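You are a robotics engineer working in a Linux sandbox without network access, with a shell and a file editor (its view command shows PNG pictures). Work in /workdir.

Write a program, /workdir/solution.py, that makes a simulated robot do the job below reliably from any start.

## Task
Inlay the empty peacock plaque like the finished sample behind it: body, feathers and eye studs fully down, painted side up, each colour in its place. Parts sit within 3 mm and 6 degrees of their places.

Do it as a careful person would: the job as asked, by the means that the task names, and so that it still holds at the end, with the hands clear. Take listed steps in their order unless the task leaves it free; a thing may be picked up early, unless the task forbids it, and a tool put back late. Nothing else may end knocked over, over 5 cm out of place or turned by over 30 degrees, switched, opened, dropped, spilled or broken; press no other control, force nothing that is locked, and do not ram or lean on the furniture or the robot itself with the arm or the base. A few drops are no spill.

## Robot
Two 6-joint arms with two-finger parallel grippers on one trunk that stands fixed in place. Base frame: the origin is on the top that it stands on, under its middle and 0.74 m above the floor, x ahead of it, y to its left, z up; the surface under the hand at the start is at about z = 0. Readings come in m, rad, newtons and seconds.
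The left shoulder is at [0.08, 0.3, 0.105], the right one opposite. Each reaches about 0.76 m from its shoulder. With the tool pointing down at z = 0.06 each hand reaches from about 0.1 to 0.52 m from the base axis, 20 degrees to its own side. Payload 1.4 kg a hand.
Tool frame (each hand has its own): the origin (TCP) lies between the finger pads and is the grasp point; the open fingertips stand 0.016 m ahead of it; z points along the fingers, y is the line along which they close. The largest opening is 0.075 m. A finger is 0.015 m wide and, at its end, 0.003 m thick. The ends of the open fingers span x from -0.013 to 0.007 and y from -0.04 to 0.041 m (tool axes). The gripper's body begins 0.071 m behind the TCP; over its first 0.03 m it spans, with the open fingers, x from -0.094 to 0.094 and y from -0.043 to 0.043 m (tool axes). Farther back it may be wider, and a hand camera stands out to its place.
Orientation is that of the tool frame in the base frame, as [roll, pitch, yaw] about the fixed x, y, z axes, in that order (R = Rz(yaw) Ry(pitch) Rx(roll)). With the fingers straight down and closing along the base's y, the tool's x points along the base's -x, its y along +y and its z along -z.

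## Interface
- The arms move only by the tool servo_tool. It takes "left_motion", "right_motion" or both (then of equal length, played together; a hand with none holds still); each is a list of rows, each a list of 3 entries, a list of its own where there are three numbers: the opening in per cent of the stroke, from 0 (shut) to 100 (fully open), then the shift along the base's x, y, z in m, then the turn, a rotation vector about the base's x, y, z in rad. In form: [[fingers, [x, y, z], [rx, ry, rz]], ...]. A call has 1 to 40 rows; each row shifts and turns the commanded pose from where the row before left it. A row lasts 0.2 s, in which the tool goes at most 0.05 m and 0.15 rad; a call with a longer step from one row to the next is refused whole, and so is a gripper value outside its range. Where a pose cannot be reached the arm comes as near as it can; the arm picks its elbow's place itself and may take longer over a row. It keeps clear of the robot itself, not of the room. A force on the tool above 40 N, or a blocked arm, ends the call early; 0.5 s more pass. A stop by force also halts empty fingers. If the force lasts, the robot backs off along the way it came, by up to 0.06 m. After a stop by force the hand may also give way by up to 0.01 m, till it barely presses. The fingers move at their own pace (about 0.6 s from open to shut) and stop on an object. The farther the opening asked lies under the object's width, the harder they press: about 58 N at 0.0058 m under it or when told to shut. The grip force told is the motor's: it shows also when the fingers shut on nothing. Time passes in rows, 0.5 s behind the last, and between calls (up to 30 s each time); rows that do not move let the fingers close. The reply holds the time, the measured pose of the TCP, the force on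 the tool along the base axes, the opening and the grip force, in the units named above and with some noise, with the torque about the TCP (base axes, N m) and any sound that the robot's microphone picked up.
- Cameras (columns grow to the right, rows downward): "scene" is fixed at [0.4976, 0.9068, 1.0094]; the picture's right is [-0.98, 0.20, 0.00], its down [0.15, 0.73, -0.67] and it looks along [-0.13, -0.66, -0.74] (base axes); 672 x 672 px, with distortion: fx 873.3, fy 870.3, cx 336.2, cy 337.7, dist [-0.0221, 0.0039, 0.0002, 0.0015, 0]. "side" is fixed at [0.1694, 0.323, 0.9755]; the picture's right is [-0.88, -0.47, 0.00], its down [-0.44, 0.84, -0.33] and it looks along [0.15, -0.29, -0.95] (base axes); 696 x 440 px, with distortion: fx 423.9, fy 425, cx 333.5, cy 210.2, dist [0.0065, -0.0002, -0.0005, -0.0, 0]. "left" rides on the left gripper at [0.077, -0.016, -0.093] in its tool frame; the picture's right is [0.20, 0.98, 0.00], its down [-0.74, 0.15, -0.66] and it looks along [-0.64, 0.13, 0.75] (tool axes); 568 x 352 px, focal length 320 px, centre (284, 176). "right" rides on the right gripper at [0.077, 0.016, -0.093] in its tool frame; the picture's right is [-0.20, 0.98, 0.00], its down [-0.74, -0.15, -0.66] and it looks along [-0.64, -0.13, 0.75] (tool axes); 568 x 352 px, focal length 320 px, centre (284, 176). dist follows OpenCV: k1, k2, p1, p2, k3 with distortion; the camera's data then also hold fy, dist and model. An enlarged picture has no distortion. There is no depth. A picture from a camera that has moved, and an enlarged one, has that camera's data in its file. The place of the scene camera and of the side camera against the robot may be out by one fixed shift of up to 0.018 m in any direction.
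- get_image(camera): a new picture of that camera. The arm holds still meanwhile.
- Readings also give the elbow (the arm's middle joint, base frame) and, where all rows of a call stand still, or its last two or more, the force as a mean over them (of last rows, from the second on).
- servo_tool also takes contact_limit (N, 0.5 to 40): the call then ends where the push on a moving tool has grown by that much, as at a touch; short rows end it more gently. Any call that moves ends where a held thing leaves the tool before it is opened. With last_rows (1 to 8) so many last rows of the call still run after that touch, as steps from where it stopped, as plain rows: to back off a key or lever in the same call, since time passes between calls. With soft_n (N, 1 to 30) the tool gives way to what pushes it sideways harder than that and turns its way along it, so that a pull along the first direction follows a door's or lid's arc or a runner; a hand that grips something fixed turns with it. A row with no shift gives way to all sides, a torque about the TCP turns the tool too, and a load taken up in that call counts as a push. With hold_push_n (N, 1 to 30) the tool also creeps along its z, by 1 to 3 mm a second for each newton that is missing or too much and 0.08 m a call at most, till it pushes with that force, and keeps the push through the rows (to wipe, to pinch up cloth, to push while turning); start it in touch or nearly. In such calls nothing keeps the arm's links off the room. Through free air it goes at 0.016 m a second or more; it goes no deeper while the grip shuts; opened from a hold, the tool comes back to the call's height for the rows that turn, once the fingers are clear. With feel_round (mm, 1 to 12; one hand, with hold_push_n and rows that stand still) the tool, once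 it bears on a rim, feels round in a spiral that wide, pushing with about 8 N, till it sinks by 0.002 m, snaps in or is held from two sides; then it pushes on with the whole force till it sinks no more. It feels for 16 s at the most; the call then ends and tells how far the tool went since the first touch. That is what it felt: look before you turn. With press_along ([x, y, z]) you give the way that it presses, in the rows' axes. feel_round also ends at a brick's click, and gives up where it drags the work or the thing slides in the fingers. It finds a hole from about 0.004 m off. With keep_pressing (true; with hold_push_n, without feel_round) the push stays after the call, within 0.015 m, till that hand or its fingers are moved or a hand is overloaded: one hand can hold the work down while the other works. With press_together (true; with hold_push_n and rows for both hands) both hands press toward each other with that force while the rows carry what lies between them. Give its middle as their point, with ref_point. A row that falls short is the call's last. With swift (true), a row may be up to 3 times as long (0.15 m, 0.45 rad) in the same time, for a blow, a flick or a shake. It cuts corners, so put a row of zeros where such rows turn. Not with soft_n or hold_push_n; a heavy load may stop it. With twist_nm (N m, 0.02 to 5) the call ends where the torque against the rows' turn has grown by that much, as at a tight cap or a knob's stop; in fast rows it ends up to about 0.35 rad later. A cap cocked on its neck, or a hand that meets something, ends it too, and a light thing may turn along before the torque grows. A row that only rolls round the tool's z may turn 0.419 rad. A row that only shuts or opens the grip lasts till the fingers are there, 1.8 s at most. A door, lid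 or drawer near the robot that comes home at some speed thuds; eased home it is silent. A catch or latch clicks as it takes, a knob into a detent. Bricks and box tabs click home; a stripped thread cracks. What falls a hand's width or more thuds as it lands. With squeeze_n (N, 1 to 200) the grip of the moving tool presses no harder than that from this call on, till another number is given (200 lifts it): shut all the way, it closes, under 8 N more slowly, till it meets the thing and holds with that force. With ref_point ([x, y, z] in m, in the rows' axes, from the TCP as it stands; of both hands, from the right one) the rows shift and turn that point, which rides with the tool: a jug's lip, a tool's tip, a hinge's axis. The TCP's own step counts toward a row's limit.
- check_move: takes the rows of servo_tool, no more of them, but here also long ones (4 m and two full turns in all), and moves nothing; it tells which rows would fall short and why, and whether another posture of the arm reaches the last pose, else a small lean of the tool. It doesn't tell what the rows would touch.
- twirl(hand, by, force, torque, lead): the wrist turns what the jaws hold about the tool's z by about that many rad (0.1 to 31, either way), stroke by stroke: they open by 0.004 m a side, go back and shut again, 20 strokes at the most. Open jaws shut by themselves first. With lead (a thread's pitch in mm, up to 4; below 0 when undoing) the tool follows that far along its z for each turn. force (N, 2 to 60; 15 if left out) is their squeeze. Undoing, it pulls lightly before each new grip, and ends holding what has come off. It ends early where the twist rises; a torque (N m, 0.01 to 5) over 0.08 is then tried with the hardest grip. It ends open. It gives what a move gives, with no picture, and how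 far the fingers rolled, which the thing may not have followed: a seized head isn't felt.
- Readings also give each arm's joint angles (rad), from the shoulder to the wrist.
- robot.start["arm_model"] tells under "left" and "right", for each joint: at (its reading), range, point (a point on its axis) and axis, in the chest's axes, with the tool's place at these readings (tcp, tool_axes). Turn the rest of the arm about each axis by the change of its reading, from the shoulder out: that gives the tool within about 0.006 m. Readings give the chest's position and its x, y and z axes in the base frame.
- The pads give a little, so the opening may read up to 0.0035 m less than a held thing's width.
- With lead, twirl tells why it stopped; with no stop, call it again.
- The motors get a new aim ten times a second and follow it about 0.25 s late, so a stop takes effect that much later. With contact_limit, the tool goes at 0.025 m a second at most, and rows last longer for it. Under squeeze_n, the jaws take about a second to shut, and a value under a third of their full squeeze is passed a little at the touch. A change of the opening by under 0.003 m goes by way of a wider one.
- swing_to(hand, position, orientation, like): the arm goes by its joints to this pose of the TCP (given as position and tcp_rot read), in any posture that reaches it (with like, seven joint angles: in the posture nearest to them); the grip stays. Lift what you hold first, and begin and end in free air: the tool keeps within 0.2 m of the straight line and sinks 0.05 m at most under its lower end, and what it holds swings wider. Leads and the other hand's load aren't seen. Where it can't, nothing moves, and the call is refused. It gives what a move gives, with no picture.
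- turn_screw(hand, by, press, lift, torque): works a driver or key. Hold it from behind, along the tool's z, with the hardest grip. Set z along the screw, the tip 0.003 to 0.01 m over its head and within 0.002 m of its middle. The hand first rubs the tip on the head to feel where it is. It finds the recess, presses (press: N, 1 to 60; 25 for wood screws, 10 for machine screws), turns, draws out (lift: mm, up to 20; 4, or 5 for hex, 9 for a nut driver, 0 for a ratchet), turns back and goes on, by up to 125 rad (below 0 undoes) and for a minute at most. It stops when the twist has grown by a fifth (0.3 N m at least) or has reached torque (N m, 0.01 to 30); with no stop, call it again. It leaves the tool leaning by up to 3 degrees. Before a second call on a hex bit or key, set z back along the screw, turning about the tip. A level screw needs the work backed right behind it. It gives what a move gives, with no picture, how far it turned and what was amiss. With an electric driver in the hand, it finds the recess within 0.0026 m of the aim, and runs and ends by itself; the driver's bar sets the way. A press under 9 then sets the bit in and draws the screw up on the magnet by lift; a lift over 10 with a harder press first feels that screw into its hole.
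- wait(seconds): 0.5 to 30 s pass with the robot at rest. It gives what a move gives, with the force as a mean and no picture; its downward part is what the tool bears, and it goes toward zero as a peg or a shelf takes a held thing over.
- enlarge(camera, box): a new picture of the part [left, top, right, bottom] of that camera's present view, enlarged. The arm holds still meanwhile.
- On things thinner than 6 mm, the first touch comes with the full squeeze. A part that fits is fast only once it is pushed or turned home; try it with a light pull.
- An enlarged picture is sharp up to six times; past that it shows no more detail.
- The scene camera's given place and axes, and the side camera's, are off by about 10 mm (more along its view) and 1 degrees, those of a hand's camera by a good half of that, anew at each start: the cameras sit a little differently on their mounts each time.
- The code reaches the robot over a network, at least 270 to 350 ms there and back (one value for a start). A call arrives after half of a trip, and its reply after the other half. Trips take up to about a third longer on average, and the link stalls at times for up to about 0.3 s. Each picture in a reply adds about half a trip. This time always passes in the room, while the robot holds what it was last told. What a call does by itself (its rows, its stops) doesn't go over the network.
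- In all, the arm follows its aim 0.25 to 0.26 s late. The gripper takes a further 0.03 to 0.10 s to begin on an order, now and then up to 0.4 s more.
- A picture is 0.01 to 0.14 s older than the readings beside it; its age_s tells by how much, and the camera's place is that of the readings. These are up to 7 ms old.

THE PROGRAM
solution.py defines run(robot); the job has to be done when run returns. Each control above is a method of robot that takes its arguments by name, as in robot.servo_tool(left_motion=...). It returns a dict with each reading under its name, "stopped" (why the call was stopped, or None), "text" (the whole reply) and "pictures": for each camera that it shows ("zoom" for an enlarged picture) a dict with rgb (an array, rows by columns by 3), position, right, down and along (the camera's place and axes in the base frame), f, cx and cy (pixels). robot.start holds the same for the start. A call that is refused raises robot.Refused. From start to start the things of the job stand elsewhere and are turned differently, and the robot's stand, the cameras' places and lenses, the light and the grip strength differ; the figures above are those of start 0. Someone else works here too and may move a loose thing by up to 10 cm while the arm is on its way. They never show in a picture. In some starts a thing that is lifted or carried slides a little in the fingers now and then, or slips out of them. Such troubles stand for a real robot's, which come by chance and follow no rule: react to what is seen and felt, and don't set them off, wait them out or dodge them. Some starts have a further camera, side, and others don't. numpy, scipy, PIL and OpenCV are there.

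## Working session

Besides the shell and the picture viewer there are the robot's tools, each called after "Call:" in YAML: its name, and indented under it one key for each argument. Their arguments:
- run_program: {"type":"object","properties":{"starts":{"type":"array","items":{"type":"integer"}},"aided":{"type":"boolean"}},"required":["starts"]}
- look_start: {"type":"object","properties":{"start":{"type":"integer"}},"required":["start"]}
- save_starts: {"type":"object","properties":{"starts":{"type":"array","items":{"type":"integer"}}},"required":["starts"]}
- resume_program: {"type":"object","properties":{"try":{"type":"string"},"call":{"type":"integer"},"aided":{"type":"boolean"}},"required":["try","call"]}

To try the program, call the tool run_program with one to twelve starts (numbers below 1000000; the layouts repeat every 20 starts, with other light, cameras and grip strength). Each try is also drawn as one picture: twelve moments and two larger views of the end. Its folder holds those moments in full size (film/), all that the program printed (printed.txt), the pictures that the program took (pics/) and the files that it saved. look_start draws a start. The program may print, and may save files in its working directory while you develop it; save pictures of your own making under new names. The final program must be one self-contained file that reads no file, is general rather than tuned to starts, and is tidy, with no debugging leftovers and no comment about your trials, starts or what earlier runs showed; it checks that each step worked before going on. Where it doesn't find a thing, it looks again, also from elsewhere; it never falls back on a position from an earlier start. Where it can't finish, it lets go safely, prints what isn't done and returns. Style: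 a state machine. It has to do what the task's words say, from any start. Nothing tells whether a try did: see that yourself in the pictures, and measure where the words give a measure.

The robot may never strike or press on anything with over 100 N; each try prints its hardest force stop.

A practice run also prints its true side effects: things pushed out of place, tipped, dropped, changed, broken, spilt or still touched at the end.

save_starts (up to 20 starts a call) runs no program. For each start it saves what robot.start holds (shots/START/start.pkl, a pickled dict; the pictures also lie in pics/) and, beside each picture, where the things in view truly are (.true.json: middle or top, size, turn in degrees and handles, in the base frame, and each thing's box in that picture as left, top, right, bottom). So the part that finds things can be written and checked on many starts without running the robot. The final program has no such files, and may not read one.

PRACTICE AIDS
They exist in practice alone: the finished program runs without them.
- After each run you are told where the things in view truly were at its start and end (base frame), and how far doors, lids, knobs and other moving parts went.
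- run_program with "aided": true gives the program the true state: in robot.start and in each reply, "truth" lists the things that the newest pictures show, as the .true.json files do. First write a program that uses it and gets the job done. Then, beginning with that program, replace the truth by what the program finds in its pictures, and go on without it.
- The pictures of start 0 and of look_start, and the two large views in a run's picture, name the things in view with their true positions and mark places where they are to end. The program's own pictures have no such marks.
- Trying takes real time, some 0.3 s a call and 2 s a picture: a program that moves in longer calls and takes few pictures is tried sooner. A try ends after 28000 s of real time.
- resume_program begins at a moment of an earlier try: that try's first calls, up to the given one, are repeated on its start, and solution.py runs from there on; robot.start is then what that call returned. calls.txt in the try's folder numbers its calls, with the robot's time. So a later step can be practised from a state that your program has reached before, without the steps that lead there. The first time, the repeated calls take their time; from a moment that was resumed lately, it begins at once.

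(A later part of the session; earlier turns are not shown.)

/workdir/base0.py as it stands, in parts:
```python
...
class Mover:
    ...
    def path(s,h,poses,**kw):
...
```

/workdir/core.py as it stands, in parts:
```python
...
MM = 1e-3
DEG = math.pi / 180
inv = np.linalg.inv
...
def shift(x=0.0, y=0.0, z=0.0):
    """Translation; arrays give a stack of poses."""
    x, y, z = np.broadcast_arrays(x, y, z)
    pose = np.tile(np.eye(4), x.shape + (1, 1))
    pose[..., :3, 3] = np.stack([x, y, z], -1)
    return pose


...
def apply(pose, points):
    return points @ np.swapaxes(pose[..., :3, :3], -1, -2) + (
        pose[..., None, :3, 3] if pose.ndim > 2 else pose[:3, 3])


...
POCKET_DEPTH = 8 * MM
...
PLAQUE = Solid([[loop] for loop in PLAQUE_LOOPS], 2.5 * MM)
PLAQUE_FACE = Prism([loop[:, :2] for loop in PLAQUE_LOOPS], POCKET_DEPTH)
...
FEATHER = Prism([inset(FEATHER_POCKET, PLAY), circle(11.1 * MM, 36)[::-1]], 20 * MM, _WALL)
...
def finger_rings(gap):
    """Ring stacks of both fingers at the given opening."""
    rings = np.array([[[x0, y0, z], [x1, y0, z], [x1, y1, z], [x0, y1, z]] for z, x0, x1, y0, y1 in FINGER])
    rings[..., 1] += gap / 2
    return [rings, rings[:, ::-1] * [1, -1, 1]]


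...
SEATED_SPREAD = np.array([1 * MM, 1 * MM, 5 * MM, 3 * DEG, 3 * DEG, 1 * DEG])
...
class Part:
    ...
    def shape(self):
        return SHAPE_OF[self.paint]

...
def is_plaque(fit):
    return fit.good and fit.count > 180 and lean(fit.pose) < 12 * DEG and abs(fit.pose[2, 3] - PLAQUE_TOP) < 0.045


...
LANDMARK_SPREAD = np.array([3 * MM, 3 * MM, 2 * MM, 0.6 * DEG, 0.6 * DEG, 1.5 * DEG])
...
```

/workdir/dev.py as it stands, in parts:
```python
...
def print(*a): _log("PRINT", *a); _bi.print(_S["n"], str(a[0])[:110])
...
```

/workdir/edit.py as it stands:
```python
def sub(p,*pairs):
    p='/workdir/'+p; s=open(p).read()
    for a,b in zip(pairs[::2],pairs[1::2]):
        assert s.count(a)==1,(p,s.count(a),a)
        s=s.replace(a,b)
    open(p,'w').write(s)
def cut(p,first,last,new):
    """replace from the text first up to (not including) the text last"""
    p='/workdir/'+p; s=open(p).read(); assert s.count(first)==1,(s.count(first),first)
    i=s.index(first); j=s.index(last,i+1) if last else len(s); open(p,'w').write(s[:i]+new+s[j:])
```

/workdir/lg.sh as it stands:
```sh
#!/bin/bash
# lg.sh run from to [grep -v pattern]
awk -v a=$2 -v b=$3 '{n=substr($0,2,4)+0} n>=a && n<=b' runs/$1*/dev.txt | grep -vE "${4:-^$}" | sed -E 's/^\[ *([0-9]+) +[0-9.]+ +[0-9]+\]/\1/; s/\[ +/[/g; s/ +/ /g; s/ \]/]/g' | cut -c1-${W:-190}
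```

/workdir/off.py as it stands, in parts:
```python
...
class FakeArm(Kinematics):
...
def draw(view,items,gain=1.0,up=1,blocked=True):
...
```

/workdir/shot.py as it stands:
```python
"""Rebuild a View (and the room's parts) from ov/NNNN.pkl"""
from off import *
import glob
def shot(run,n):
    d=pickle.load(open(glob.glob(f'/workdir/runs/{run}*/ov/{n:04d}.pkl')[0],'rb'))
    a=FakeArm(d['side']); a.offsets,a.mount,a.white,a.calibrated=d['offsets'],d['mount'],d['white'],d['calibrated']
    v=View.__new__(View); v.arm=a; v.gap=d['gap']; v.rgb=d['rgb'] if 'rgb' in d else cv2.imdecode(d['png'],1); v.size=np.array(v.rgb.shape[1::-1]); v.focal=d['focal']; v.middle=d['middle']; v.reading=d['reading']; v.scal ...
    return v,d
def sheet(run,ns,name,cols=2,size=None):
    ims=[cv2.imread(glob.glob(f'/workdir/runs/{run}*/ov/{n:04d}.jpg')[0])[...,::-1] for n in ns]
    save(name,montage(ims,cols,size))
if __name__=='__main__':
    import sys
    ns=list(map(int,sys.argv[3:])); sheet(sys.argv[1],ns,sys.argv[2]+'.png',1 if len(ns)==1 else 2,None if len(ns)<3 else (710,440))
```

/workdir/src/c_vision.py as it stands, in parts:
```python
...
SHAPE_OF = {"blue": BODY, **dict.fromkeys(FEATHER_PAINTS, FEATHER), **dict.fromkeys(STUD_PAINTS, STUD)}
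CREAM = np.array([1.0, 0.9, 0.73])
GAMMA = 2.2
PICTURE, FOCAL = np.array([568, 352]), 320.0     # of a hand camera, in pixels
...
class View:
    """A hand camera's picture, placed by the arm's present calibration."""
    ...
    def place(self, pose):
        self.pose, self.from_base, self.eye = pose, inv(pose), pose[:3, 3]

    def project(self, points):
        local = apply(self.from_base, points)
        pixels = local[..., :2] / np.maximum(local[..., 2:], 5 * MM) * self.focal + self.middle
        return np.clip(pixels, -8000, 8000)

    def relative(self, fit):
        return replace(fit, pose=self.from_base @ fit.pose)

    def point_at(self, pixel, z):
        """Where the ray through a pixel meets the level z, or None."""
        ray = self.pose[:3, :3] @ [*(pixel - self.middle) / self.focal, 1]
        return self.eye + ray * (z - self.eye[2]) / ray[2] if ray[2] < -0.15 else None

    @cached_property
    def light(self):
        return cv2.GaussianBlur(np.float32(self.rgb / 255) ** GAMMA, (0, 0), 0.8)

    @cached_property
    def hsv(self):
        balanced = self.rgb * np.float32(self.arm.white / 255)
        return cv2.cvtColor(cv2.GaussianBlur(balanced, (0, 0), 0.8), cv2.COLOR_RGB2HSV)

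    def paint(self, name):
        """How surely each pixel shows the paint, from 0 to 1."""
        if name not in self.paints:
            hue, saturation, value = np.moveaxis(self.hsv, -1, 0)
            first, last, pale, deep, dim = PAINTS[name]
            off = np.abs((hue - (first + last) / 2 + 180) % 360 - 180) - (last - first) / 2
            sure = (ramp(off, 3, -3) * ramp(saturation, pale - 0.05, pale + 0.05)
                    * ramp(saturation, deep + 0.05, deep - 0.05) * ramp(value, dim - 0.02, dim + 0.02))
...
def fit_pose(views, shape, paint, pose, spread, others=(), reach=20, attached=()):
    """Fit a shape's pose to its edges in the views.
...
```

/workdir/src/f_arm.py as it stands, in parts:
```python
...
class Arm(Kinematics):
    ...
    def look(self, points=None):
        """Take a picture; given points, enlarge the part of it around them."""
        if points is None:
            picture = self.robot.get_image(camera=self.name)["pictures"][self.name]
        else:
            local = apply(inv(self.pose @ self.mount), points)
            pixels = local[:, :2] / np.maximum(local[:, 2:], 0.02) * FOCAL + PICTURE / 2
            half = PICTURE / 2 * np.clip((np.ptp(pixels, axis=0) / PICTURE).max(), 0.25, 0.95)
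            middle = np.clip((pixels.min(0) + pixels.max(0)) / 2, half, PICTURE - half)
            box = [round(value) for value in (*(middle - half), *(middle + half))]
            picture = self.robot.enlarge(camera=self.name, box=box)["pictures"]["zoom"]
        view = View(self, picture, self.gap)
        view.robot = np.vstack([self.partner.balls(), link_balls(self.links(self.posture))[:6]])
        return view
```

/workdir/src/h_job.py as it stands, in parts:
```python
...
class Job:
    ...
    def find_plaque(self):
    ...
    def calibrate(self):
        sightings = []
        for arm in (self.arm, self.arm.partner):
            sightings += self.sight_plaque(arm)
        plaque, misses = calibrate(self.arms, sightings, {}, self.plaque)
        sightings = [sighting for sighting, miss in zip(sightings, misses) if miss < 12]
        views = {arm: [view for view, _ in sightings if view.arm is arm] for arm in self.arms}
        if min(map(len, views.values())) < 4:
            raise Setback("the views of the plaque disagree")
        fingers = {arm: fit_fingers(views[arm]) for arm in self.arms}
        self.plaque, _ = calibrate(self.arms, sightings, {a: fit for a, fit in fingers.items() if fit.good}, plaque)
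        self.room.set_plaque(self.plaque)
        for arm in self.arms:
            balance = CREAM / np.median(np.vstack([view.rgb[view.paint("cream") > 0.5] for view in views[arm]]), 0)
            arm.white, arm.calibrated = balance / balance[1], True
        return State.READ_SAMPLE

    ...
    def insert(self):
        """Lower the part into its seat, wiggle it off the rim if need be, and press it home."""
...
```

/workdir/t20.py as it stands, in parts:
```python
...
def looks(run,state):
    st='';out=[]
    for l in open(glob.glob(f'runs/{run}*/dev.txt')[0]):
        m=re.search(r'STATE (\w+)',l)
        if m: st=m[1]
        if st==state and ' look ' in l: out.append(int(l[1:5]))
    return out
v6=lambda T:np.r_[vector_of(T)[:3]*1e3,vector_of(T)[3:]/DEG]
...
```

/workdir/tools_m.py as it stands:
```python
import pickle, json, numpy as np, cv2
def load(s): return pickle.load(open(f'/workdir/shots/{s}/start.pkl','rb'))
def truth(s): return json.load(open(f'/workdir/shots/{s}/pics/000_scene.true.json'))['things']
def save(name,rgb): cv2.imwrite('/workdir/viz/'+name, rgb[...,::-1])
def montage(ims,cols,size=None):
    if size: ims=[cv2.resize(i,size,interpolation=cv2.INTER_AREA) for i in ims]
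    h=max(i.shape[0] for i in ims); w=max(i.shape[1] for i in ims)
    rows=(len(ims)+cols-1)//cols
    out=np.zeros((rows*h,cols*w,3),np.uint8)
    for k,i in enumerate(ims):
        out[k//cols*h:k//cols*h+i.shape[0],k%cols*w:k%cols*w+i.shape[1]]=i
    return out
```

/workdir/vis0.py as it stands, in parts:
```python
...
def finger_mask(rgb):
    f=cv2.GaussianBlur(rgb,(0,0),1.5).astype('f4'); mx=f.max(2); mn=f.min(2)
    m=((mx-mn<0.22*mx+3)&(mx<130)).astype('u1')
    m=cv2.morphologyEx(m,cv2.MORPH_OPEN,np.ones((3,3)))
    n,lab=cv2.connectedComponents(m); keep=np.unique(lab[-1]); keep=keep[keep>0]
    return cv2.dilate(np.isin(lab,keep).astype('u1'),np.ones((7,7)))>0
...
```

View /workdir/viz/c5_c.png

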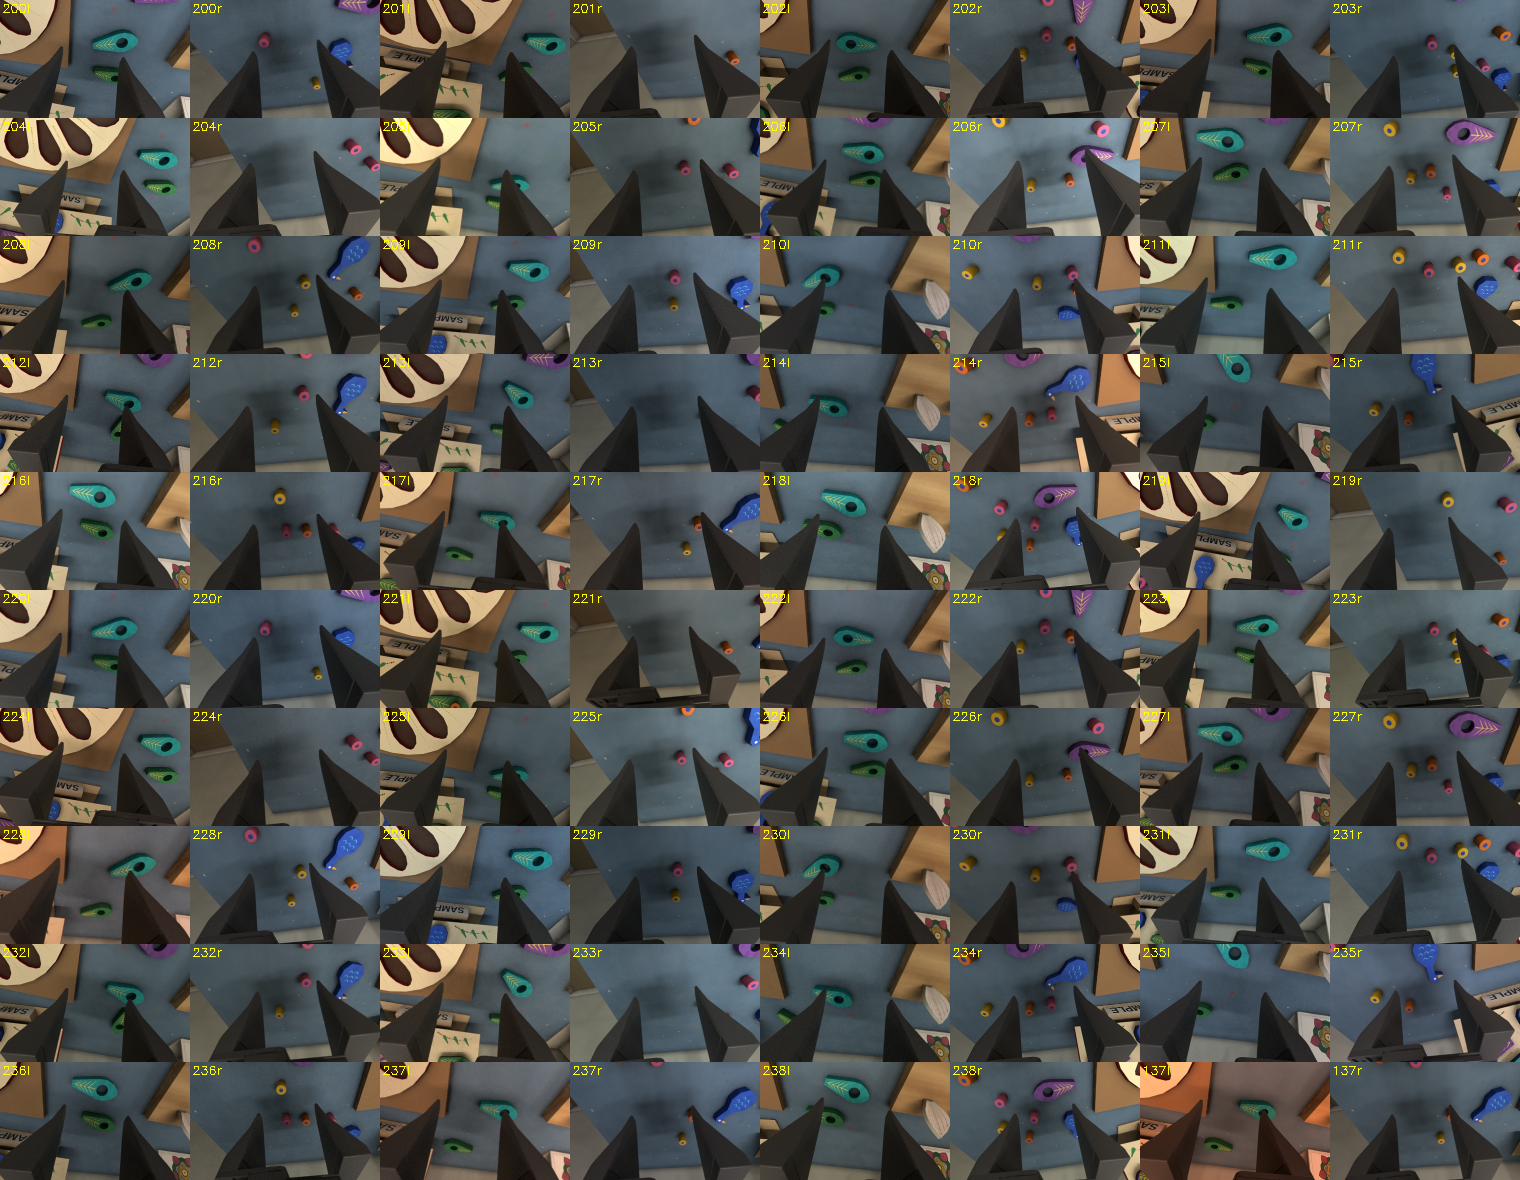

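```bash
cd /workdir && cat > t37.py <<'EOF'
from off import *
from shot import shot
S=list(range(20))+list(range(200,239))+[137]
def fmask(v):
    m=np.zeros(v.rgb.shape[:2],np.uint8)
    for rings in finger_rings(v.gap):
        p=np.int32(v.project(apply(v.tool,rings)))
        for pair in zip(p,p[1:]): cv2.fillConvexPoly(m,cv2.convexHull(np.vstack(pair)),1)
    return cv2.erode(m,np.ones((41,41)))>0
out=[]
for s in S:
    st=load(s)
    for h,side in (('left',1),('right',-1)):
        v=View(FakeArm(side),st['pictures'][h],.075); m=fmask(v); px=v.rgb[m].astype(float)
        f=np.median(px/px[:,1:2].clip(1),0); g=np.median(px[:,1])
        t=np.median(v.rgb[60:130,240:330].reshape(-1,3),0)
        out.append((s,h[0],f[0],f[2],g,t[0]/t[1],t[2]/t[1],t[1],(v.rgb.max(2)>252).mean()))
A=np.array([o[2:] for o in out])
print(np.percentile(A,[0,2,10,50,90,98,100],axis=0).round(2))
for o in sorted(out,key=lambda o:-o[2])[:7]+sorted(out,key=lambda o:o[2])[:4]+sorted(out,key=lambda o:-o[7])[:4]: print(o[:2],np.array(o[2:]))
r=A[:,3]/A[:,0]; b=A[:,4]/A[:,1]; print('table/finger',np.percentile(r,[0,2,10,50,90,98,100]).round(2),np.percentile(b,[0,2,10,50,90,98,100]).round(2))
import glob,re
for run in sorted(glob.glob('runs/01[0-4]_*')):
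    fs=sorted(glob.glob(run+'/ov/*.pkl')); seen={}
    for f in fs[16:60]:
        v,d=shot(run[5:],int(f[-8:-4]))
        if d['calibrated'] and v.gap>.07 and v.scale<1.1:
            px=v.rgb[fmask(v)].astype(float)*d['white']; seen.setdefault(d['side'],[]).append(np.median(px/px[:,1:2].clip(1),0)[[0,2]]); seen[str(d['side'])]=d['white']
    print(run[5:],[(seen[str(k)].round(2).tolist(),np.median(seen[k],0).round(2).tolist(),np.std(seen[k],0).round(2).tolist()) for k in (1,-1) if k in seen])
EOF
python3 t37.py
```

```text
[[  0.96   0.72  22.     0.44   0.63  56.     0.  ]
 [  0.97   0.81  26.     0.44   0.67  59.     0.  ]
 [  1.     0.85  28.9    0.74   0.79  63.9    0.  ]
 [  1.06   0.91  35.5    0.86   1.07  77.     0.  ]
 [  1.13   0.97  45.     1.19   1.16  91.2    0.  ]
 [  1.21   1.    48.62   1.37   1.26 103.62   0.03]
 [  1.58   1.03  51.     1.41   1.35 119.5    0.07]]
(137, 'l') [ 1.58  0.72 30.    1.19  0.9  73.    0.04]
(228, 'l') [ 1.32  0.81 26.    1.01  1.02 86.    0.03]
(237, 'l') [ 1.23  0.85 26.    0.94  1.04 78.    0.  ]
(214, 'r') [ 1.19  0.85 45.    0.95  1.2  75.    0.01]
(201, 'l') [ 1.18  0.81 32.    1.41  0.66 73.    0.  ]
(13, 'l') [ 1.17  0.8  37.    1.28  0.76 72.5   0.  ]
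(203, 'l') [ 1.15  0.85 31.    0.89  1.08 64.    0.  ]
(211, 'l') [ 0.96  0.93 40.    0.78  1.13 85.    0.  ]
(1, 'r') [ 0.97  1.03 35.    0.79  1.17 72.    0.  ]
(7, 'r') [ 0.97  0.98 42.    0.78  1.16 77.    0.  ]
(220, 'r') [ 0.97  1.01 27.    0.81  1.19 74.    0.  ]
(204, 'l') [  1.08   0.9   48.     1.29   0.75 119.5    0.  ]
(205, 'l') [  1.08   0.83  40.     1.17   0.71 104.     0.07]
(206, 'r') [  1.04   0.93  45.     0.86   1.08 104.     0.  ]
(14, 'l') [  1.     0.96  47.     0.83   1.13 103.     0.  ]
table/finger [0.41 0.43 0.68 0.81 1.07 1.23 1.25] [0.73 0.77 0.88 1.18 1.24 1.4  1.5 ]
010_start101 [([0.98, 1.0, 1.05], [1.05, 0.94], [0.01, 0.02]), ([1.0, 1.0, 1.02], [1.07, 0.92], [0.0, 0.01])]
010_start103 [([1.02, 1.0, 1.08], [1.03, 0.96], [0.01, 0.0]), ([0.97, 1.0, 1.09], [1.05, 0.93], [0.0, 0.01])]
010_start104 [([1.0, 1.0, 1.03], [1.05, 0.97], [0.01, 0.02]), ([0.97, 1.0, 1.03], [1.08, 0.92], [0.01, 0.01])]
010_start106 [([0.99, 1.0, 1.06], [1.04, 0.94], [0.01, 0.03]), ([0.93, 1.0, 1.08], [1.06, 0.92], [0.01, 0.01])]
011_start103 []
011_start3 []
012_start103 []
013_start121 [([1.0, 1.0, 0.97], [1.05, 0.97], [0.0, 0.0]), ([0.95, 1.0, 1.03], [1.06, 0.95], [0.01, 0.01])]
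013_start123 [([0.96, 1.0, 1.05], [1.06, 0.95], [0.01, 0.01]), ([1.05, 1.0, 1.01], [1.07, 0.94], [0.01, 0.01])]
013_start126 [([0.96, 1.0, 1.04], [1.05, 0.94], [0.01, 0.01]), ([1.04, 1.0, 0.99], [1.06, 0.95], [0.0, 0.01])]
013_start129 [([1.01, 1.0, 1.0], [1.04, 0.94], [0.01, 0.03]), ([0.98, 1.0, 1.0], [1.06, 0.95], [0.01, 0.01])]
014_start122 [([1.0, 1.0, 1.03], [1.05, 0.95], [0.01, 0.01]), ([0.95, 1.0, 1.09], [1.06, 0.96], [0.01, 0.01])]
014_start128 [([1.01, 1.0, 1.05], [1.04, 0.94], [0.01, 0.02]), ([0.98, 1.0, 1.06], [1.05, 0.94], [0.01, 0.0])]
014_start134 [([1.0, 1.0, 1.0], [1.05, 1.0], [0.01, 0.02]), ([1.01, 1.0, 1.0], [1.06, 0.97], [0.02, 0.02])]
014_start137 []
014_start139 [([0.92, 1.0, 1.11], [1.09, 0.92], [0.01, 0.02]), ([0.96, 1.0, 1.05], [1.07, 0.92], [0.01, 0.01])]
```

```bash
cd /workdir && cat > /tmp/e2.py <<'EOF'
import sys; sys.path.insert(0,'/workdir')
from edit import *
sub('src/c_vision.py','CREAM = np.array([1.0, 0.9, 0.73])\n','CREAM, GREY = np.array([1.11, 1.0, 0.81]), np.array([1.05, 1.0, 0.94])     # tints of the plaque and the fingers\nCLIPPED = 250\n',
'''        balanced = self.rgb * np.float32(self.arm.white / 255)
        return cv2.cvtColor(cv2.GaussianBlur(balanced, (0, 0), 0.8), cv2.COLOR_RGB2HSV)
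''','''        """The balanced colours; overexposed pixels are taken to be at least as warm as the plaque."""
        balanced = self.rgb * np.float32(self.arm.white / 255)
        red, green, blue = np.moveaxis(balanced, -1, 0)
        np.maximum(red, CREAM[0] * green, out=red, where=self.rgb[..., 0] > CLIPPED, casting="unsafe")
        np.minimum(blue, CREAM[2] * green, out=blue, where=self.rgb[..., :2].min(2) > CLIPPED, casting="unsafe")
        return cv2.cvtColor(cv2.GaussianBlur(balanced, (0, 0), 0.8), cv2.COLOR_RGB2HSV)

    def tints(self, mask):
        """The colours of the well exposed pixels in a mask, relative to their green."""
        pixels = self.rgb[(mask > 0.5) & (self.rgb.max(2) <= CLIPPED)] + 0.5
        return pixels / pixels[:, 1:2]
''',
'''    @cached_property
    def blocked(self):
        """1 where the fingers or the arms may be in the way."""
        mask = np.zeros(self.rgb.shape[:2], np.float32)
        for rings in finger_rings(self.gap):
            pixels = np.int32(self.project(apply(self.tool, rings)))
            for pair in zip(pixels, pixels[1:]):
                cv2.fillConvexPoly(mask, cv2.convexHull(np.vstack(pair)), 1)
''','''    def finger_mask(self):
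        mask = np.zeros(self.rgb.shape[:2], np.float32)
        for rings in finger_rings(self.gap):
            pixels = np.int32(self.project(apply(self.tool, rings)))
            for pair in zip(pixels, pixels[1:]):
                cv2.fillConvexPoly(mask, cv2.convexHull(np.vstack(pair)), 1)
        return mask

    @cached_property
    def blocked(self):
        """1 where the fingers or the arms may be in the way."""
        mask = self.finger_mask()
''')
sub('src/f_arm.py','''        view.robot = np.vstack(''','''        if not self.calibrated:     # a first white balance; the dark fingers overstate the cast a little
            self.white = (GREY / np.median(view.tints(cv2.erode(view.finger_mask(), np.ones((41, 41)))), 0)) ** 0.8
        view.robot = np.vstack(''')
sub('src/h_job.py','''            balance = CREAM / np.median(np.vstack([view.rgb[view.paint("cream") > 0.5] for view in views[arm]]), 0)
            arm.white, arm.calibrated = balance / balance[1], True
''','''            tints = np.vstack([view.tints(view.paint("cream")) for view in views[arm]] + [CREAM / arm.white])
            arm.white, arm.calibrated = CREAM / np.median(tints, 0), True
''')
EOF
python3 /tmp/e2.py; grep -n "CREAM" src/*.py | cut -c1-150; python3 build.py dev.py; cat > t38.py <<'EOF'
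from t20 import *
ims=[];T=[]
for n in looks('014_start137','CALIBRATE')[:14]+[4]:
    v,d=shot('014_start137',n)
    v.arm.white=(GREY / np.median(v.tints(cv2.erode(v.finger_mask(), np.ones((41, 41)))), 0)) ** 0.8
    f=find_plaque(v,d['plaque'],.05); print(n,v.arm.white,f"{f.support:.2f} {f.count}",is_plaque(f),v6(f.pose)); T.append(v.tints(v.paint('cream')))
w=CREAM/np.median(np.vstack(T),0); print(w)
cols=dict(green=(0,160,0),teal=(0,200,200),blue=(0,0,255),purple=(150,0,200),pink=(255,100,160),orange=(255,110,0),yellow=(255,255,0),cream=(255,255,220),table=(70,80,100))
for n in (4,18,6):
    v,d=shot('014_start137',n); v.arm.white=w
    im=np.zeros_like(v.rgb)
    for p,c in cols.items(): im[v.paint(p)>.5]=c
    ims+=[np.uint8(np.clip(v.rgb*w,0,255)),im]
save('c5_d.png',montage(ims,2))
EOF
python3 t38.py
```

```text
src/c_vision.py:16:CREAM, GREY = np.array([1.11, 1.0, 0.81]), np.array([1.05, 1.0, 0.94])     # tints of the plaque and the fingers
src/c_vision.py:80:        np.maximum(red, CREAM[0] * green, out=red, where=self.rgb[..., 0] > CLIPPED, casting="unsafe")
src/c_vision.py:81:        np.minimum(blue, CREAM[2] * green, out=blue, where=self.rgb[..., :2].min(2) > CLIPPED, casting="unsafe")
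src/h_job.py:257:            tints = np.vstack([view.tints(view.paint("cream")) for view in views[arm]] + [CREAM / arm.white])
src/h_job.py:258:            arm.white, arm.calibrated = CREAM / np.median(tints, 0), True
6 [0.69 1.   1.29] 1.00 524 True [326.15  73.39  31.02   0.33  -1.03  -3.02]
9 [0.74 1.   1.19] 0.99 582 True [313.04  77.12  24.85   1.55   0.64  -2.78]
12 [0.7  1.   1.23] 1.00 675 True [314.98  72.17  28.77  -0.26  -1.74  -2.8 ]
14 [0.7  1.   1.28] 1.00 477 True [313.06  81.91  26.88  -0.23   0.82  -3.6 ]
16 [0.74 1.   1.19] 1.00 571 True [323.93  82.81  24.76   1.73  -2.15  -2.01]
18 [0.71 1.   1.24] 1.00 535 True [322.45  70.74  26.84  -1.13  -1.5   -3.28]
20 [0.69 1.   1.26] 1.00 758 True [317.75  68.72  27.     0.05   0.38  -3.57]
22 [0.72 1.   1.21] 1.00 665 True [311.55  81.44  24.58   1.23   1.53  -2.56]
24 [0.71 1.   1.25] 1.00 554 True [311.72  83.9   23.89   1.16   0.13  -3.02]
26 [0.7  1.   1.24] 1.00 702 True [315.06  69.82  28.19   0.12  -0.74  -3.37]
28 [0.72 1.   1.22] 0.98 470 True [319.42  74.44  27.21  -0.79  -2.28  -2.42]
30 [0.7  1.   1.27] 1.00 464 True [317.71  72.5   26.31  -1.32  -0.95  -3.45]
32 [0.74 1.   1.19] 1.00 580 True [319.08  81.79  30.51   1.37   0.92  -2.67]
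35 [0.72 1.   1.22] 1.00 375 True [316.    86.17  25.53   2.01   0.45  -1.77]
4 [0.74 1.   1.19] 1.00 703 True [325.32  66.41  34.32  -0.49  -2.11  -2.84]
[0.71 1.   1.25]
```

View /workdir/viz/c5_d.png

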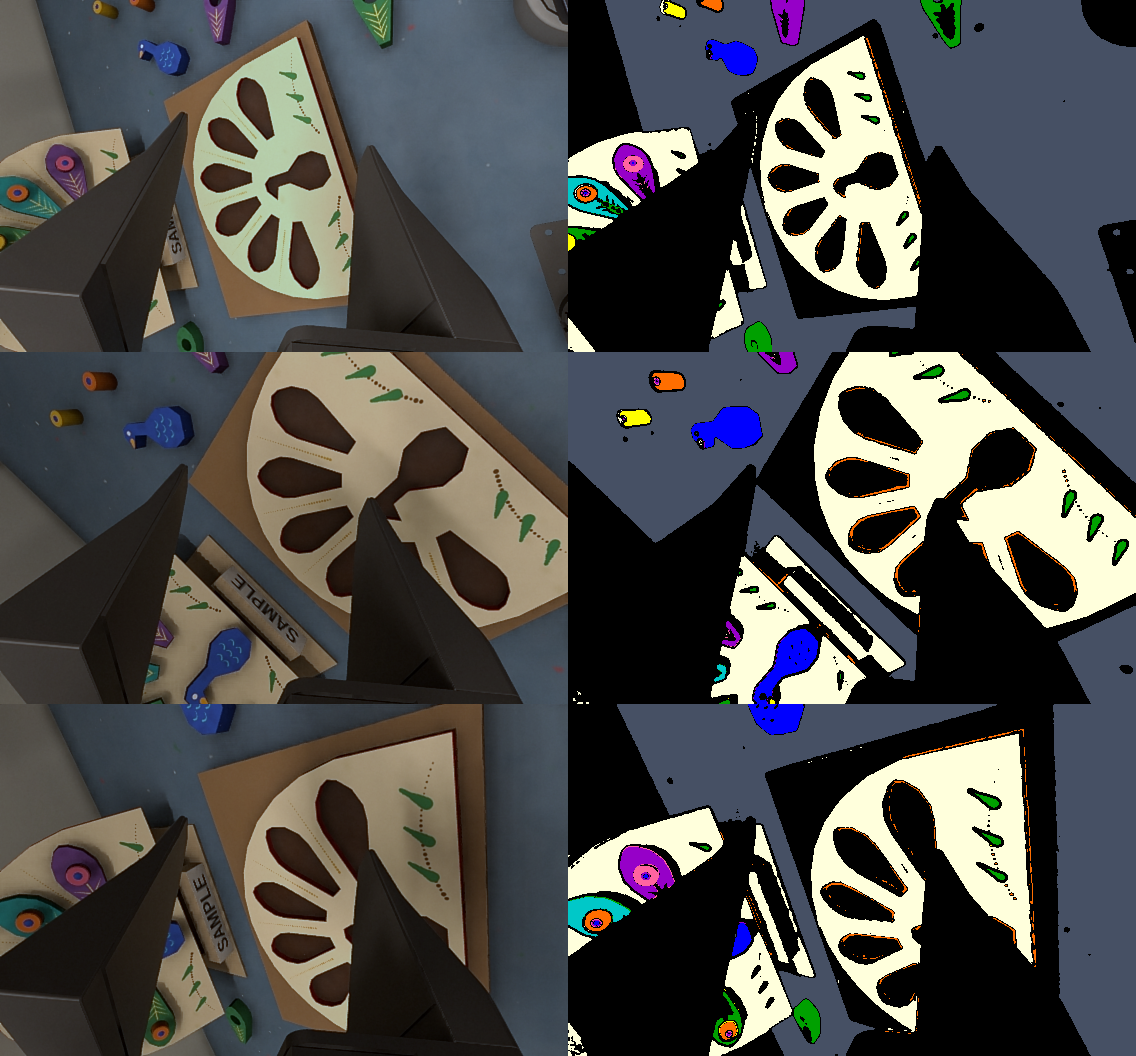

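View /workdir/runs/014_start122/film.png

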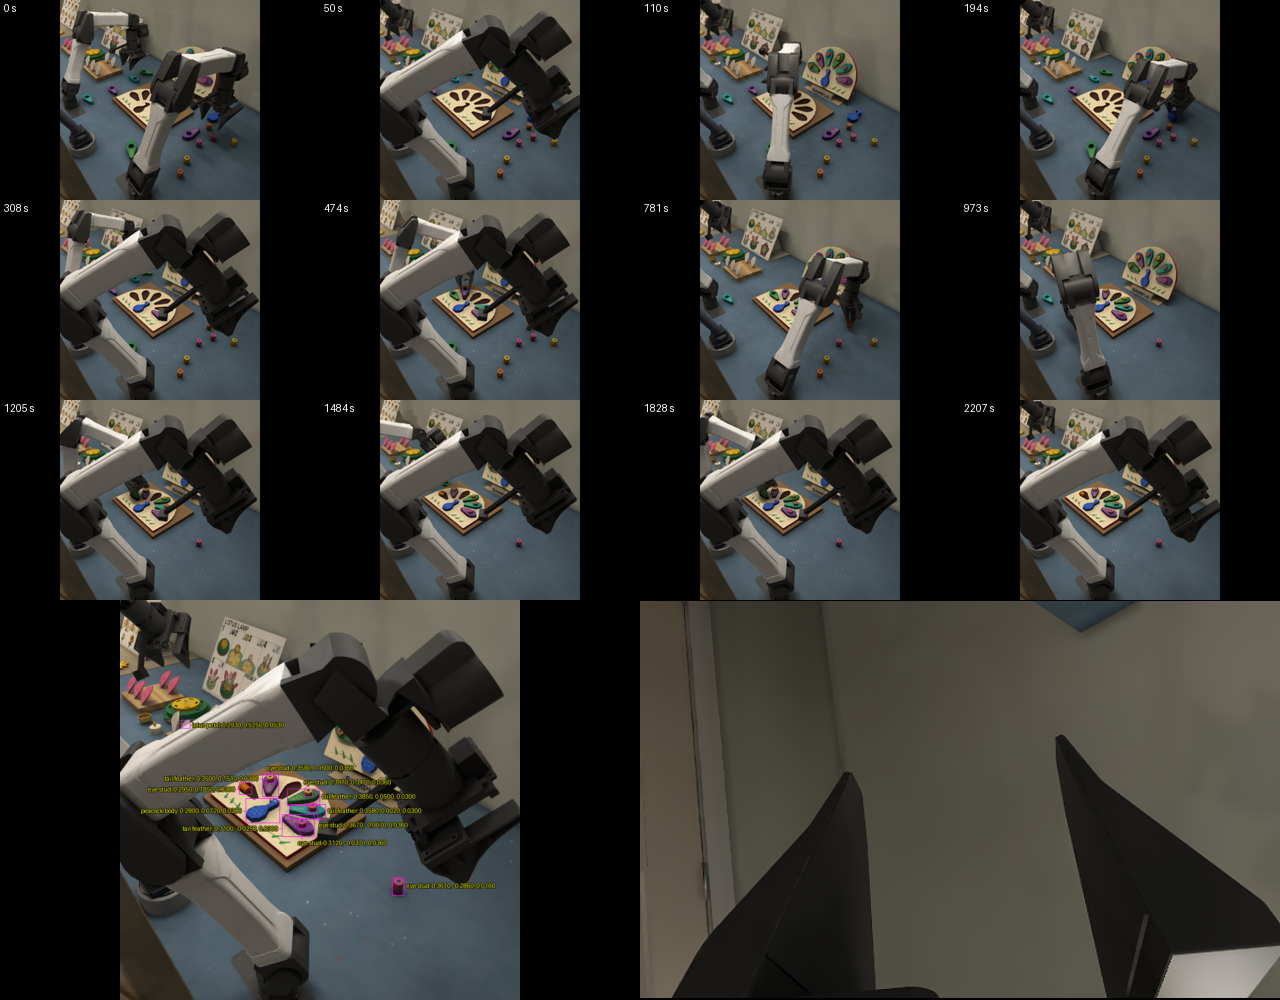

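```bash
cd /workdir && grep -E "STATE (APPROACH|READ|INSP|SURV)|PRINT|seated" runs/014_start122/dev.txt | sed -E 's/^\[ *([0-9]+) +[0-9.]+ +[0-9]+\]/\1/; s/\[ +/[/g; s/ +/ /g; s/STATE APPROACH //' | cut -c1-150 | awk '$1<600' | head -90
```

```text
35 STATE READ_SAMPLE plaque [318.4 36.9 28. 0. 0. 1.7] [1.7 0.6 0.3 2. 0.2 -0.1] [1.9 -3.7 2.5 0.6 0.1 0.1] [2. 0.3 -0.5 -2.2 -1.8 -1. ] [2.2 1.3 0.8 
39 STATE SURVEY blue green purple teal green teal purple orange yellow pink yellow orange pink
64 the body blue at [527. -220.7 -2.9 -0.6 1.2 2.7] seat right tilt 16 cost 1.2 goal [290.5 36.1 20. 0. 0. 1.7]
67 the body blue at [537.3 -211.9 -2.6 -0.4 0.1 2.7] seat right tilt 16 cost 1.2 goal [290.5 36.1 20. 0. 0. 1.7]
93 seated body [-1.3 0.2 0.7 0.2 0.7 -0.5] True s0.92 n141
93 feather 6 purple at [371. -226.3 -0.8 0.1 0.2 174.1] seat right tilt 0 cost 0.1 goal [341.4 -73.9 20. 0. 0. -78.3]
117 seated feather [0.2 0.2 -0.8 0.8 0.1 0.6] True s0.97 n164
117 feather 5 teal at [430. 305. -5.1 0.6 1.2 -82.8] seat left tilt 16 cost 1.2 goal [396.6 -45. 20. 0. 0. -46.3]
138 seated feather [-0.5 -0.1 0.3 -0.3 0.9 -0. ] True s0.87 n124
138 feather 1 green at [526.8 339.2 -4.9 0.5 -0.1 114.9] seat left tilt 0 cost 0.2 goal [334.8 148.9 20. 0. 0. 81.7]
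161 seated feather [0.1 0.8 -0.7 0.8 0.5 0.5] True s0.93 n122
161 feather 2 purple at [275.1 296.5 -2.8 0.1 -0.2 82.6] seat left tilt 0 cost 0.7 goal [391.7 123.2 20. 0. 0. 49.7]
187 seated feather [-1.3 -0.5 1.8 -2.1 1.3 -0.4] False s0.97 n168
187 PRINT the purple part is not down in the seat of feather 2
187 feather 2 purple at [389.5 122.3 18.9 -2.2 0.8 48.3] seat left tilt 0 cost 1.7 goal [391.7 123.2 20. 0. 0. 49.7]
211 seated feather [-1.4 -0.5 1.2 -1.5 1.7 0.3] False s0.93 n149
211 PRINT the purple part is not down in the seat of feather 2
211 feather 2 purple at [387.8 122.9 19.2 -2.2 1.4 49.2] seat left tilt 0 cost 1.5 goal [391.7 123.2 20. 0. 0. 49.7]
235 seated feather [-0.9 -0.9 0.8 -0.7 1.2 -0.6] True s0.96 n153
235 feather 4 green at [147.7 -133.5 -1.6 -0.2 0.2 59.1] seat right tilt 16 cost 2.3 goal [428.1 8.9 20. 0. 0. -14.3]
238 PRINT approach: the right arm was stopped: right hand out of reach, approached as far as the arm can
244 feather 4 green at [147.5 -128.3 -1. 0.2 0.2 60.6] seat right tilt 16 cost 2.3 goal [428.1 8.9 20. 0. 0. -14.3]
248 feather 4 green at [148.6 -126.7 0.5 -0.1 0.5 60.6] stage left tilt 8 cost 4.4 goal [150. 17.5 0. 0. 0. 90. ]
269 feather 4 green at [150. 17.5 0. 0. 0. 90. ] seat right tilt 16 cost 1.3 goal [428.1 8.9 20. 0. 0. -14.3]
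297 seated feather [-0.5 0.2 -0.1 0.4 1.1 -0. ] True s0.96 n124
297 stud 6 pink at [434.2 -300.7 -1. -0.1 0. 0. ] seat right tilt 0 cost 0.4 goal [341.6 -74.1 20. 0. 0. 42.3]
322 seated stud [-0. -0.2 0. 0.2 -0.1 -0. ] True s0.93 n40
322 stud 5 orange at [472.9 -244.4 -2.1 -0.1 -0.1 -0. ] seat right tilt 0 cost 0.5 goal [396.2 -44.7 20. -0. -0. -121.3]
346 seated stud [-0.2 0.2 -0.1 -0.5 0.1 -0. ] True s0.88 n43
346 stud 4 yellow at [273.7 -311.1 -0.7 -0.1 0.1 0. ] seat right tilt 10 cost 1.1 goal [427.7 9.2 20. 0. 0. -74.3]
369 seated stud [0.2 -0. 0.1 -0. -0.1 -0.3] True s0.87 n47
369 stud 2 yellow at [478.5 -364. -0.4 -0.1 -0.1 0. ] seat right tilt 20 cost 3.8 goal [391.8 121.9 20. 0. 0. 34.1]
393 seated stud [1. 0.7 -2.3 2.4 -2.3 0. ] True s0.95 n39
393 stud 1 orange at [218.5 -336.2 -0.9 -0.2 0.1 0. ] stage right tilt 10 cost 3.8 goal [135. -55. 0. 0. 0. 90.]
412 stud 1 orange at [135. -55. 0. 0. 0. 90.] seat left tilt 0 cost 0.4 goal [334. 149.1 20. 0. 0. 142.2]
437 seated stud [0. -0.1 -0.1 0.4 -1.3 -0. ] True s0.93 n42
437 STATE INSPECT 
439 seated body [1.6 0.1 0.4 -0.1 -0.6 0.2] True s0.87 n129
439 seated feather [0.6 0.3 1.8 0.9 1.3 1. ] False s1.00 n117
439 seated feather [-0.1 0.6 1.1 0.7 0.3 -0. ] True s0.96 n139
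439 seated feather [-0.6 1. 1. 1.1 0.7 0. ] True s0.95 n148
439 seated feather [-0.5 -0.4 0.2 0.1 -0.9 -0.3] True s0.93 n97
439 seated stud [1. -0.6 -4.4 -0.9 0.2 -0. ] True s0.94 n46
439 seated stud [0.8 0.2 -3.4 1.6 0.3 0. ] True s0.96 n48
439 seated stud [0.5 0.1 -2.5 1.1 1.7 0. ] True s0.91 n42
441 seated feather [-0.5 -0.5 0.2 -0.6 0.6 -0.1] True s0.93 n107
441 seated feather [-0.4 -0. -0.2 -0.3 0.5 0. ] True s0.96 n122
441 seated feather [-1.1 -1. 0. -0.8 0.1 -0.5] True s0.94 n130
441 seated stud None
441 seated stud [0. 0.3 -0.2 0.2 1.3 0. ] True s0.96 n47
441 seated stud [-0.6 0.8 -0.4 1. 0. -0. ] True s0.79 n37
443 seated feather [-1. -0. 1.4 1.1 1.6 -0.6] False s0.89 n95
443 seated feather [-1.8 0.5 4.4 0. 3.1 0.4] False s1.00 n100
443 seated stud [0.4 -1.6 -3.4 -1.8 3. -0.1] True s0.92 n45
443 seated stud [1.1 1.9 -2.5 4.2 0.9 0.1] True s0.90 n44
445 seated feather [-2. -1.1 2.8 -2.2 2.4 -0.7] False s0.92 n145
445 seated feather [-1.7 0.2 4.6 -1. 2.7 -0.2] False s0.86 n136
445 seated stud [0.4 -0.5 -2.9 0. 2. 0. ] True s0.88 n42
445 seated stud [1. 1.3 -3.3 3.1 1.5 0.1] True s0.88 n44
445 PRINT the green part is no longer seen in the seat of feather 1
445 PRINT the purple part is no longer seen in the seat of feather 2
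445 feather 1 green at [334. 149.1 20. 0. 0. 82.2] seat left tilt 0 cost 0.1 goal [334.8 148.9 20. 0. 0. 81.7]
465 PRINT align: the part is held too far askew
478 feather 1 green at [362.5 305. 0. 0. 0. 180. ] seat left tilt 0 cost 0.1 goal [334.8 148.9 20. 0. 0. 81.7]
522 PRINT align: the part is held too far askew
535 feather 1 green at [362.5 305. 0. 0. 0. 180. ] seat left tilt 0 cost 0.1 goal [334.8 148.9 20. 0. 0. 81.7]
589 PRINT align: the seat of feather 1 is not recognised
```

```bash
cd /workdir && python3 shot.py 014_start122 c5_e 187 439 443 445 && W=150 ./lg.sh 014_start122 186 187;  W=150 ./lg.sh 014_start122 438 445 "seated|servo"; grep "STATE READ" runs/014_start122/dev.txt
```

```text
186 servo l 6 g64 [-0.8 0.3 55.] [0. -0. 0.] -> [393.3 111.7 97.5] F [3.4 -2.7 0.7] gap 48.0 
186 STATE CHECK 
187 look l x1.0 q [-23. 26. -11. -17. 0. 70.]
187 fit sight_seat cream [315.3 38.5 25.7 0.1 0.6 0.7] moved [-3.1 1.6 -2.3 0.1 0.6 -1.] s0.98 n309
187 seated feather [-1.3 -0.5 1.8 -2.1 1.3 -0.4] False s0.97 n168
187 PRINT the purple part is not down in the seat of feather 2
187 STATE CHOOSE missing {} known 13
187 STATE APPROACH feather 2 purple at [389.5 122.3 18.9 -2.2 0.8 48.3] seat left tilt 0 cost 1.7 goal [391.7 123.2 20. 0. 0. 49.7]
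439 look l x1.0 q [-15. 15. 2. -31. -41. 93.]
439 fit resight_plaque cream [318. 38.8 25.6 -0.3 0.1 1.2] moved [-0.4 1.9 -2.4 -0.3 0.1 -0.5] s1.00 n413
441 look l x1.0 q [-41. 7. 21. -61. -36. 67.]
441 fit resight_plaque cream [318.3 34.7 29.1 -0.6 0.1 1.1] moved [-0.2 -2.2 1.1 -0.6 0.1 -0.6] s0.95 n266
443 look l x1.0 q [-25. 12. -11. -12. -8. 84.]
443 fit resight_plaque cream [318. 39.1 26.5 -0.2 0.6 1.2] moved [-0.4 2.2 -1.5 -0.2 0.6 -0.5] s1.00 n300
445 look l x1.0 q [-25. 13. -13. -11. -8. 85.]
445 fit resight_plaque cream [317.8 39.3 26.4 -0.2 0.6 1.1] moved [-0.6 2.4 -1.6 -0.1 0.6 -0.5] s1.00 n286
445 PRINT the green part is no longer seen in the seat of feather 1
445 PRINT the purple part is no longer seen in the seat of feather 2
445 STATE CHOOSE missing {} known 13
445 STATE APPROACH feather 1 green at [334. 149.1 20. 0. 0. 82.2] seat left tilt 0 cost 0.1 goal [334.8 148.9 20. 0. 0. 81.7]
[  35   87.9   84] STATE READ_SAMPLE plaque [318.4  36.9  28.    0.    0.    1.7] [ 1.7  0.6  0.3  2.   0.2 -0.1] [ 1.9 -3.7  2.5  0.6  0.1  0.1] [ 2.   0.3 -0.5 -2.2 -1.8 -1. ] [2.2 1.3 0.8 0.5 0.1 0. ]
```

View /workdir/viz/c5_e.png

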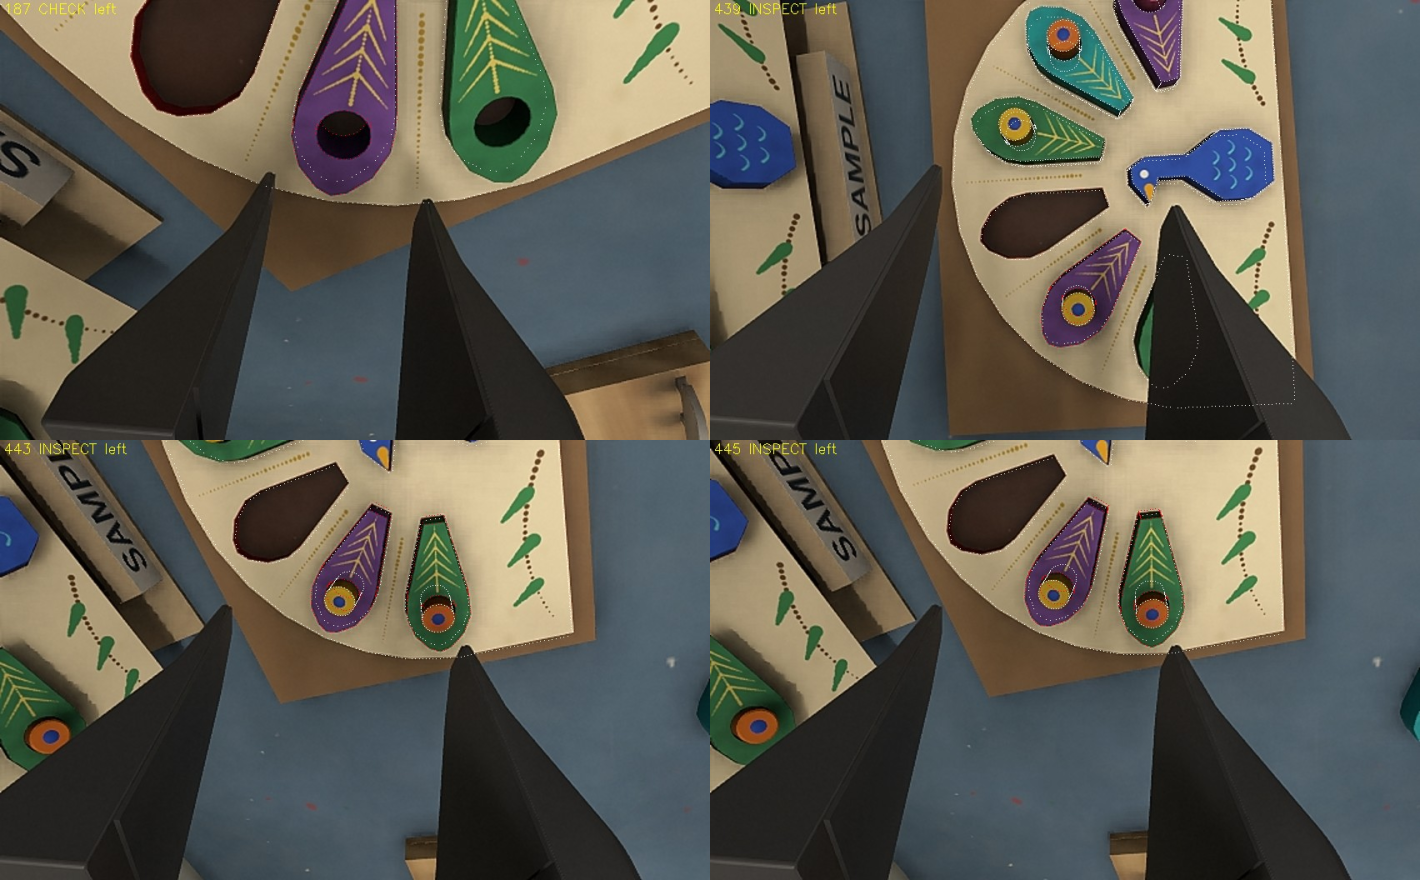

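```bash
cd /workdir && ls runs/014_start122/pics | tail -3; cat runs/014_start122/pics/$(ls runs/014_start122/pics | grep left.json | tail -1); echo; cat > t39.py <<'EOF'
from t20 import *
v,d=shot('014_start122',443)
things=[(SHAPE_OF[p[0]],p[1]) for p in d['parts']]
f=fit_pose([v],PLAQUE,'cream',d['plaque'],LANDMARK_SPREAD,things,14); print(v6(f.pose),f.support,np.sqrt(np.diag(f.covariance))*[1e3,1e3,1e3,57,57,57])
v.place(d['plaque']@inv(f.pose)@v.pose)
me=[p for p in d['parts'] if p[2]=='feather 1'][0]
oth=[(SHAPE_OF[p[0]],p[1]) for p in d['parts'] if p is not me]+[(PLAQUE_FACE,d['plaque']@shift(0,0,-POCKET_DEPTH))]
ims=[]
for pose,reach in ((me[1],6),(me[1],12),(me[1]@shift(0,0,.004),12)):
    g=fit_pose([v],FEATHER,'green',pose,SEATED_SPREAD*reach/6,oth,reach); print(v6(inv(me[1])@g.pose),g.support,g.count,np.sqrt(np.diag(g.covariance))*[1e3,1e3,1e3,57,57,57])
h=fit_pose([v],FEATHER,'green',me[1],[1*MM,1*MM,.01*MM,1e-4,1e-4,1*DEG],oth,6); print('flat',v6(inv(me[1])@h.pose),h.support,h.count)
for pose in (g.pose,h.pose):
    im=draw(v,[(FEATHER,pose,(255,0,255)),(PLAQUE,d['plaque'],(0,0,255))],1.1,8,False); ims.append(im[40*8:190*8,300*8:390*8])
save('c5_f.png',montage(ims,2))
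EOF
python3 t39.py
```

```text
951_left.png
953_left.json
953_left.png
{"position": [0.2055, 0.1707, 0.2021], "right": [0.3956, 0.918, -0.027], "down": [0.4943, -0.1881, 0.8487], "along": [0.774, -0.3492, -0.5282], "f": 320.1, "cx": 284.0, "cy": 176.0, "age_s": 0.043}
[317.98  39.1   26.53  -0.21   0.58   1.17] 1.0 [0.2  0.17 0.52 0.24 0.21 0.1 ]
[-0.51  0.1   0.7   1.24  0.91 -0.57] 0.8807339449541285 96 [0.76 0.36 1.18 1.35 1.02 0.51]
[-1.04 -0.08  1.45  0.8   1.55 -0.56] 0.8877551020408163 87 [1.16 0.51 1.65 1.81 1.33 0.72]
[-1.17 -0.03  1.65  0.99  1.67 -0.48] 0.9019607843137255 92 [1.15 0.48 1.63 1.72 1.31 0.67]
flat [ 0.03 -0.32  0.    0.    0.   -0.12] 0.8352941176470589 71
```

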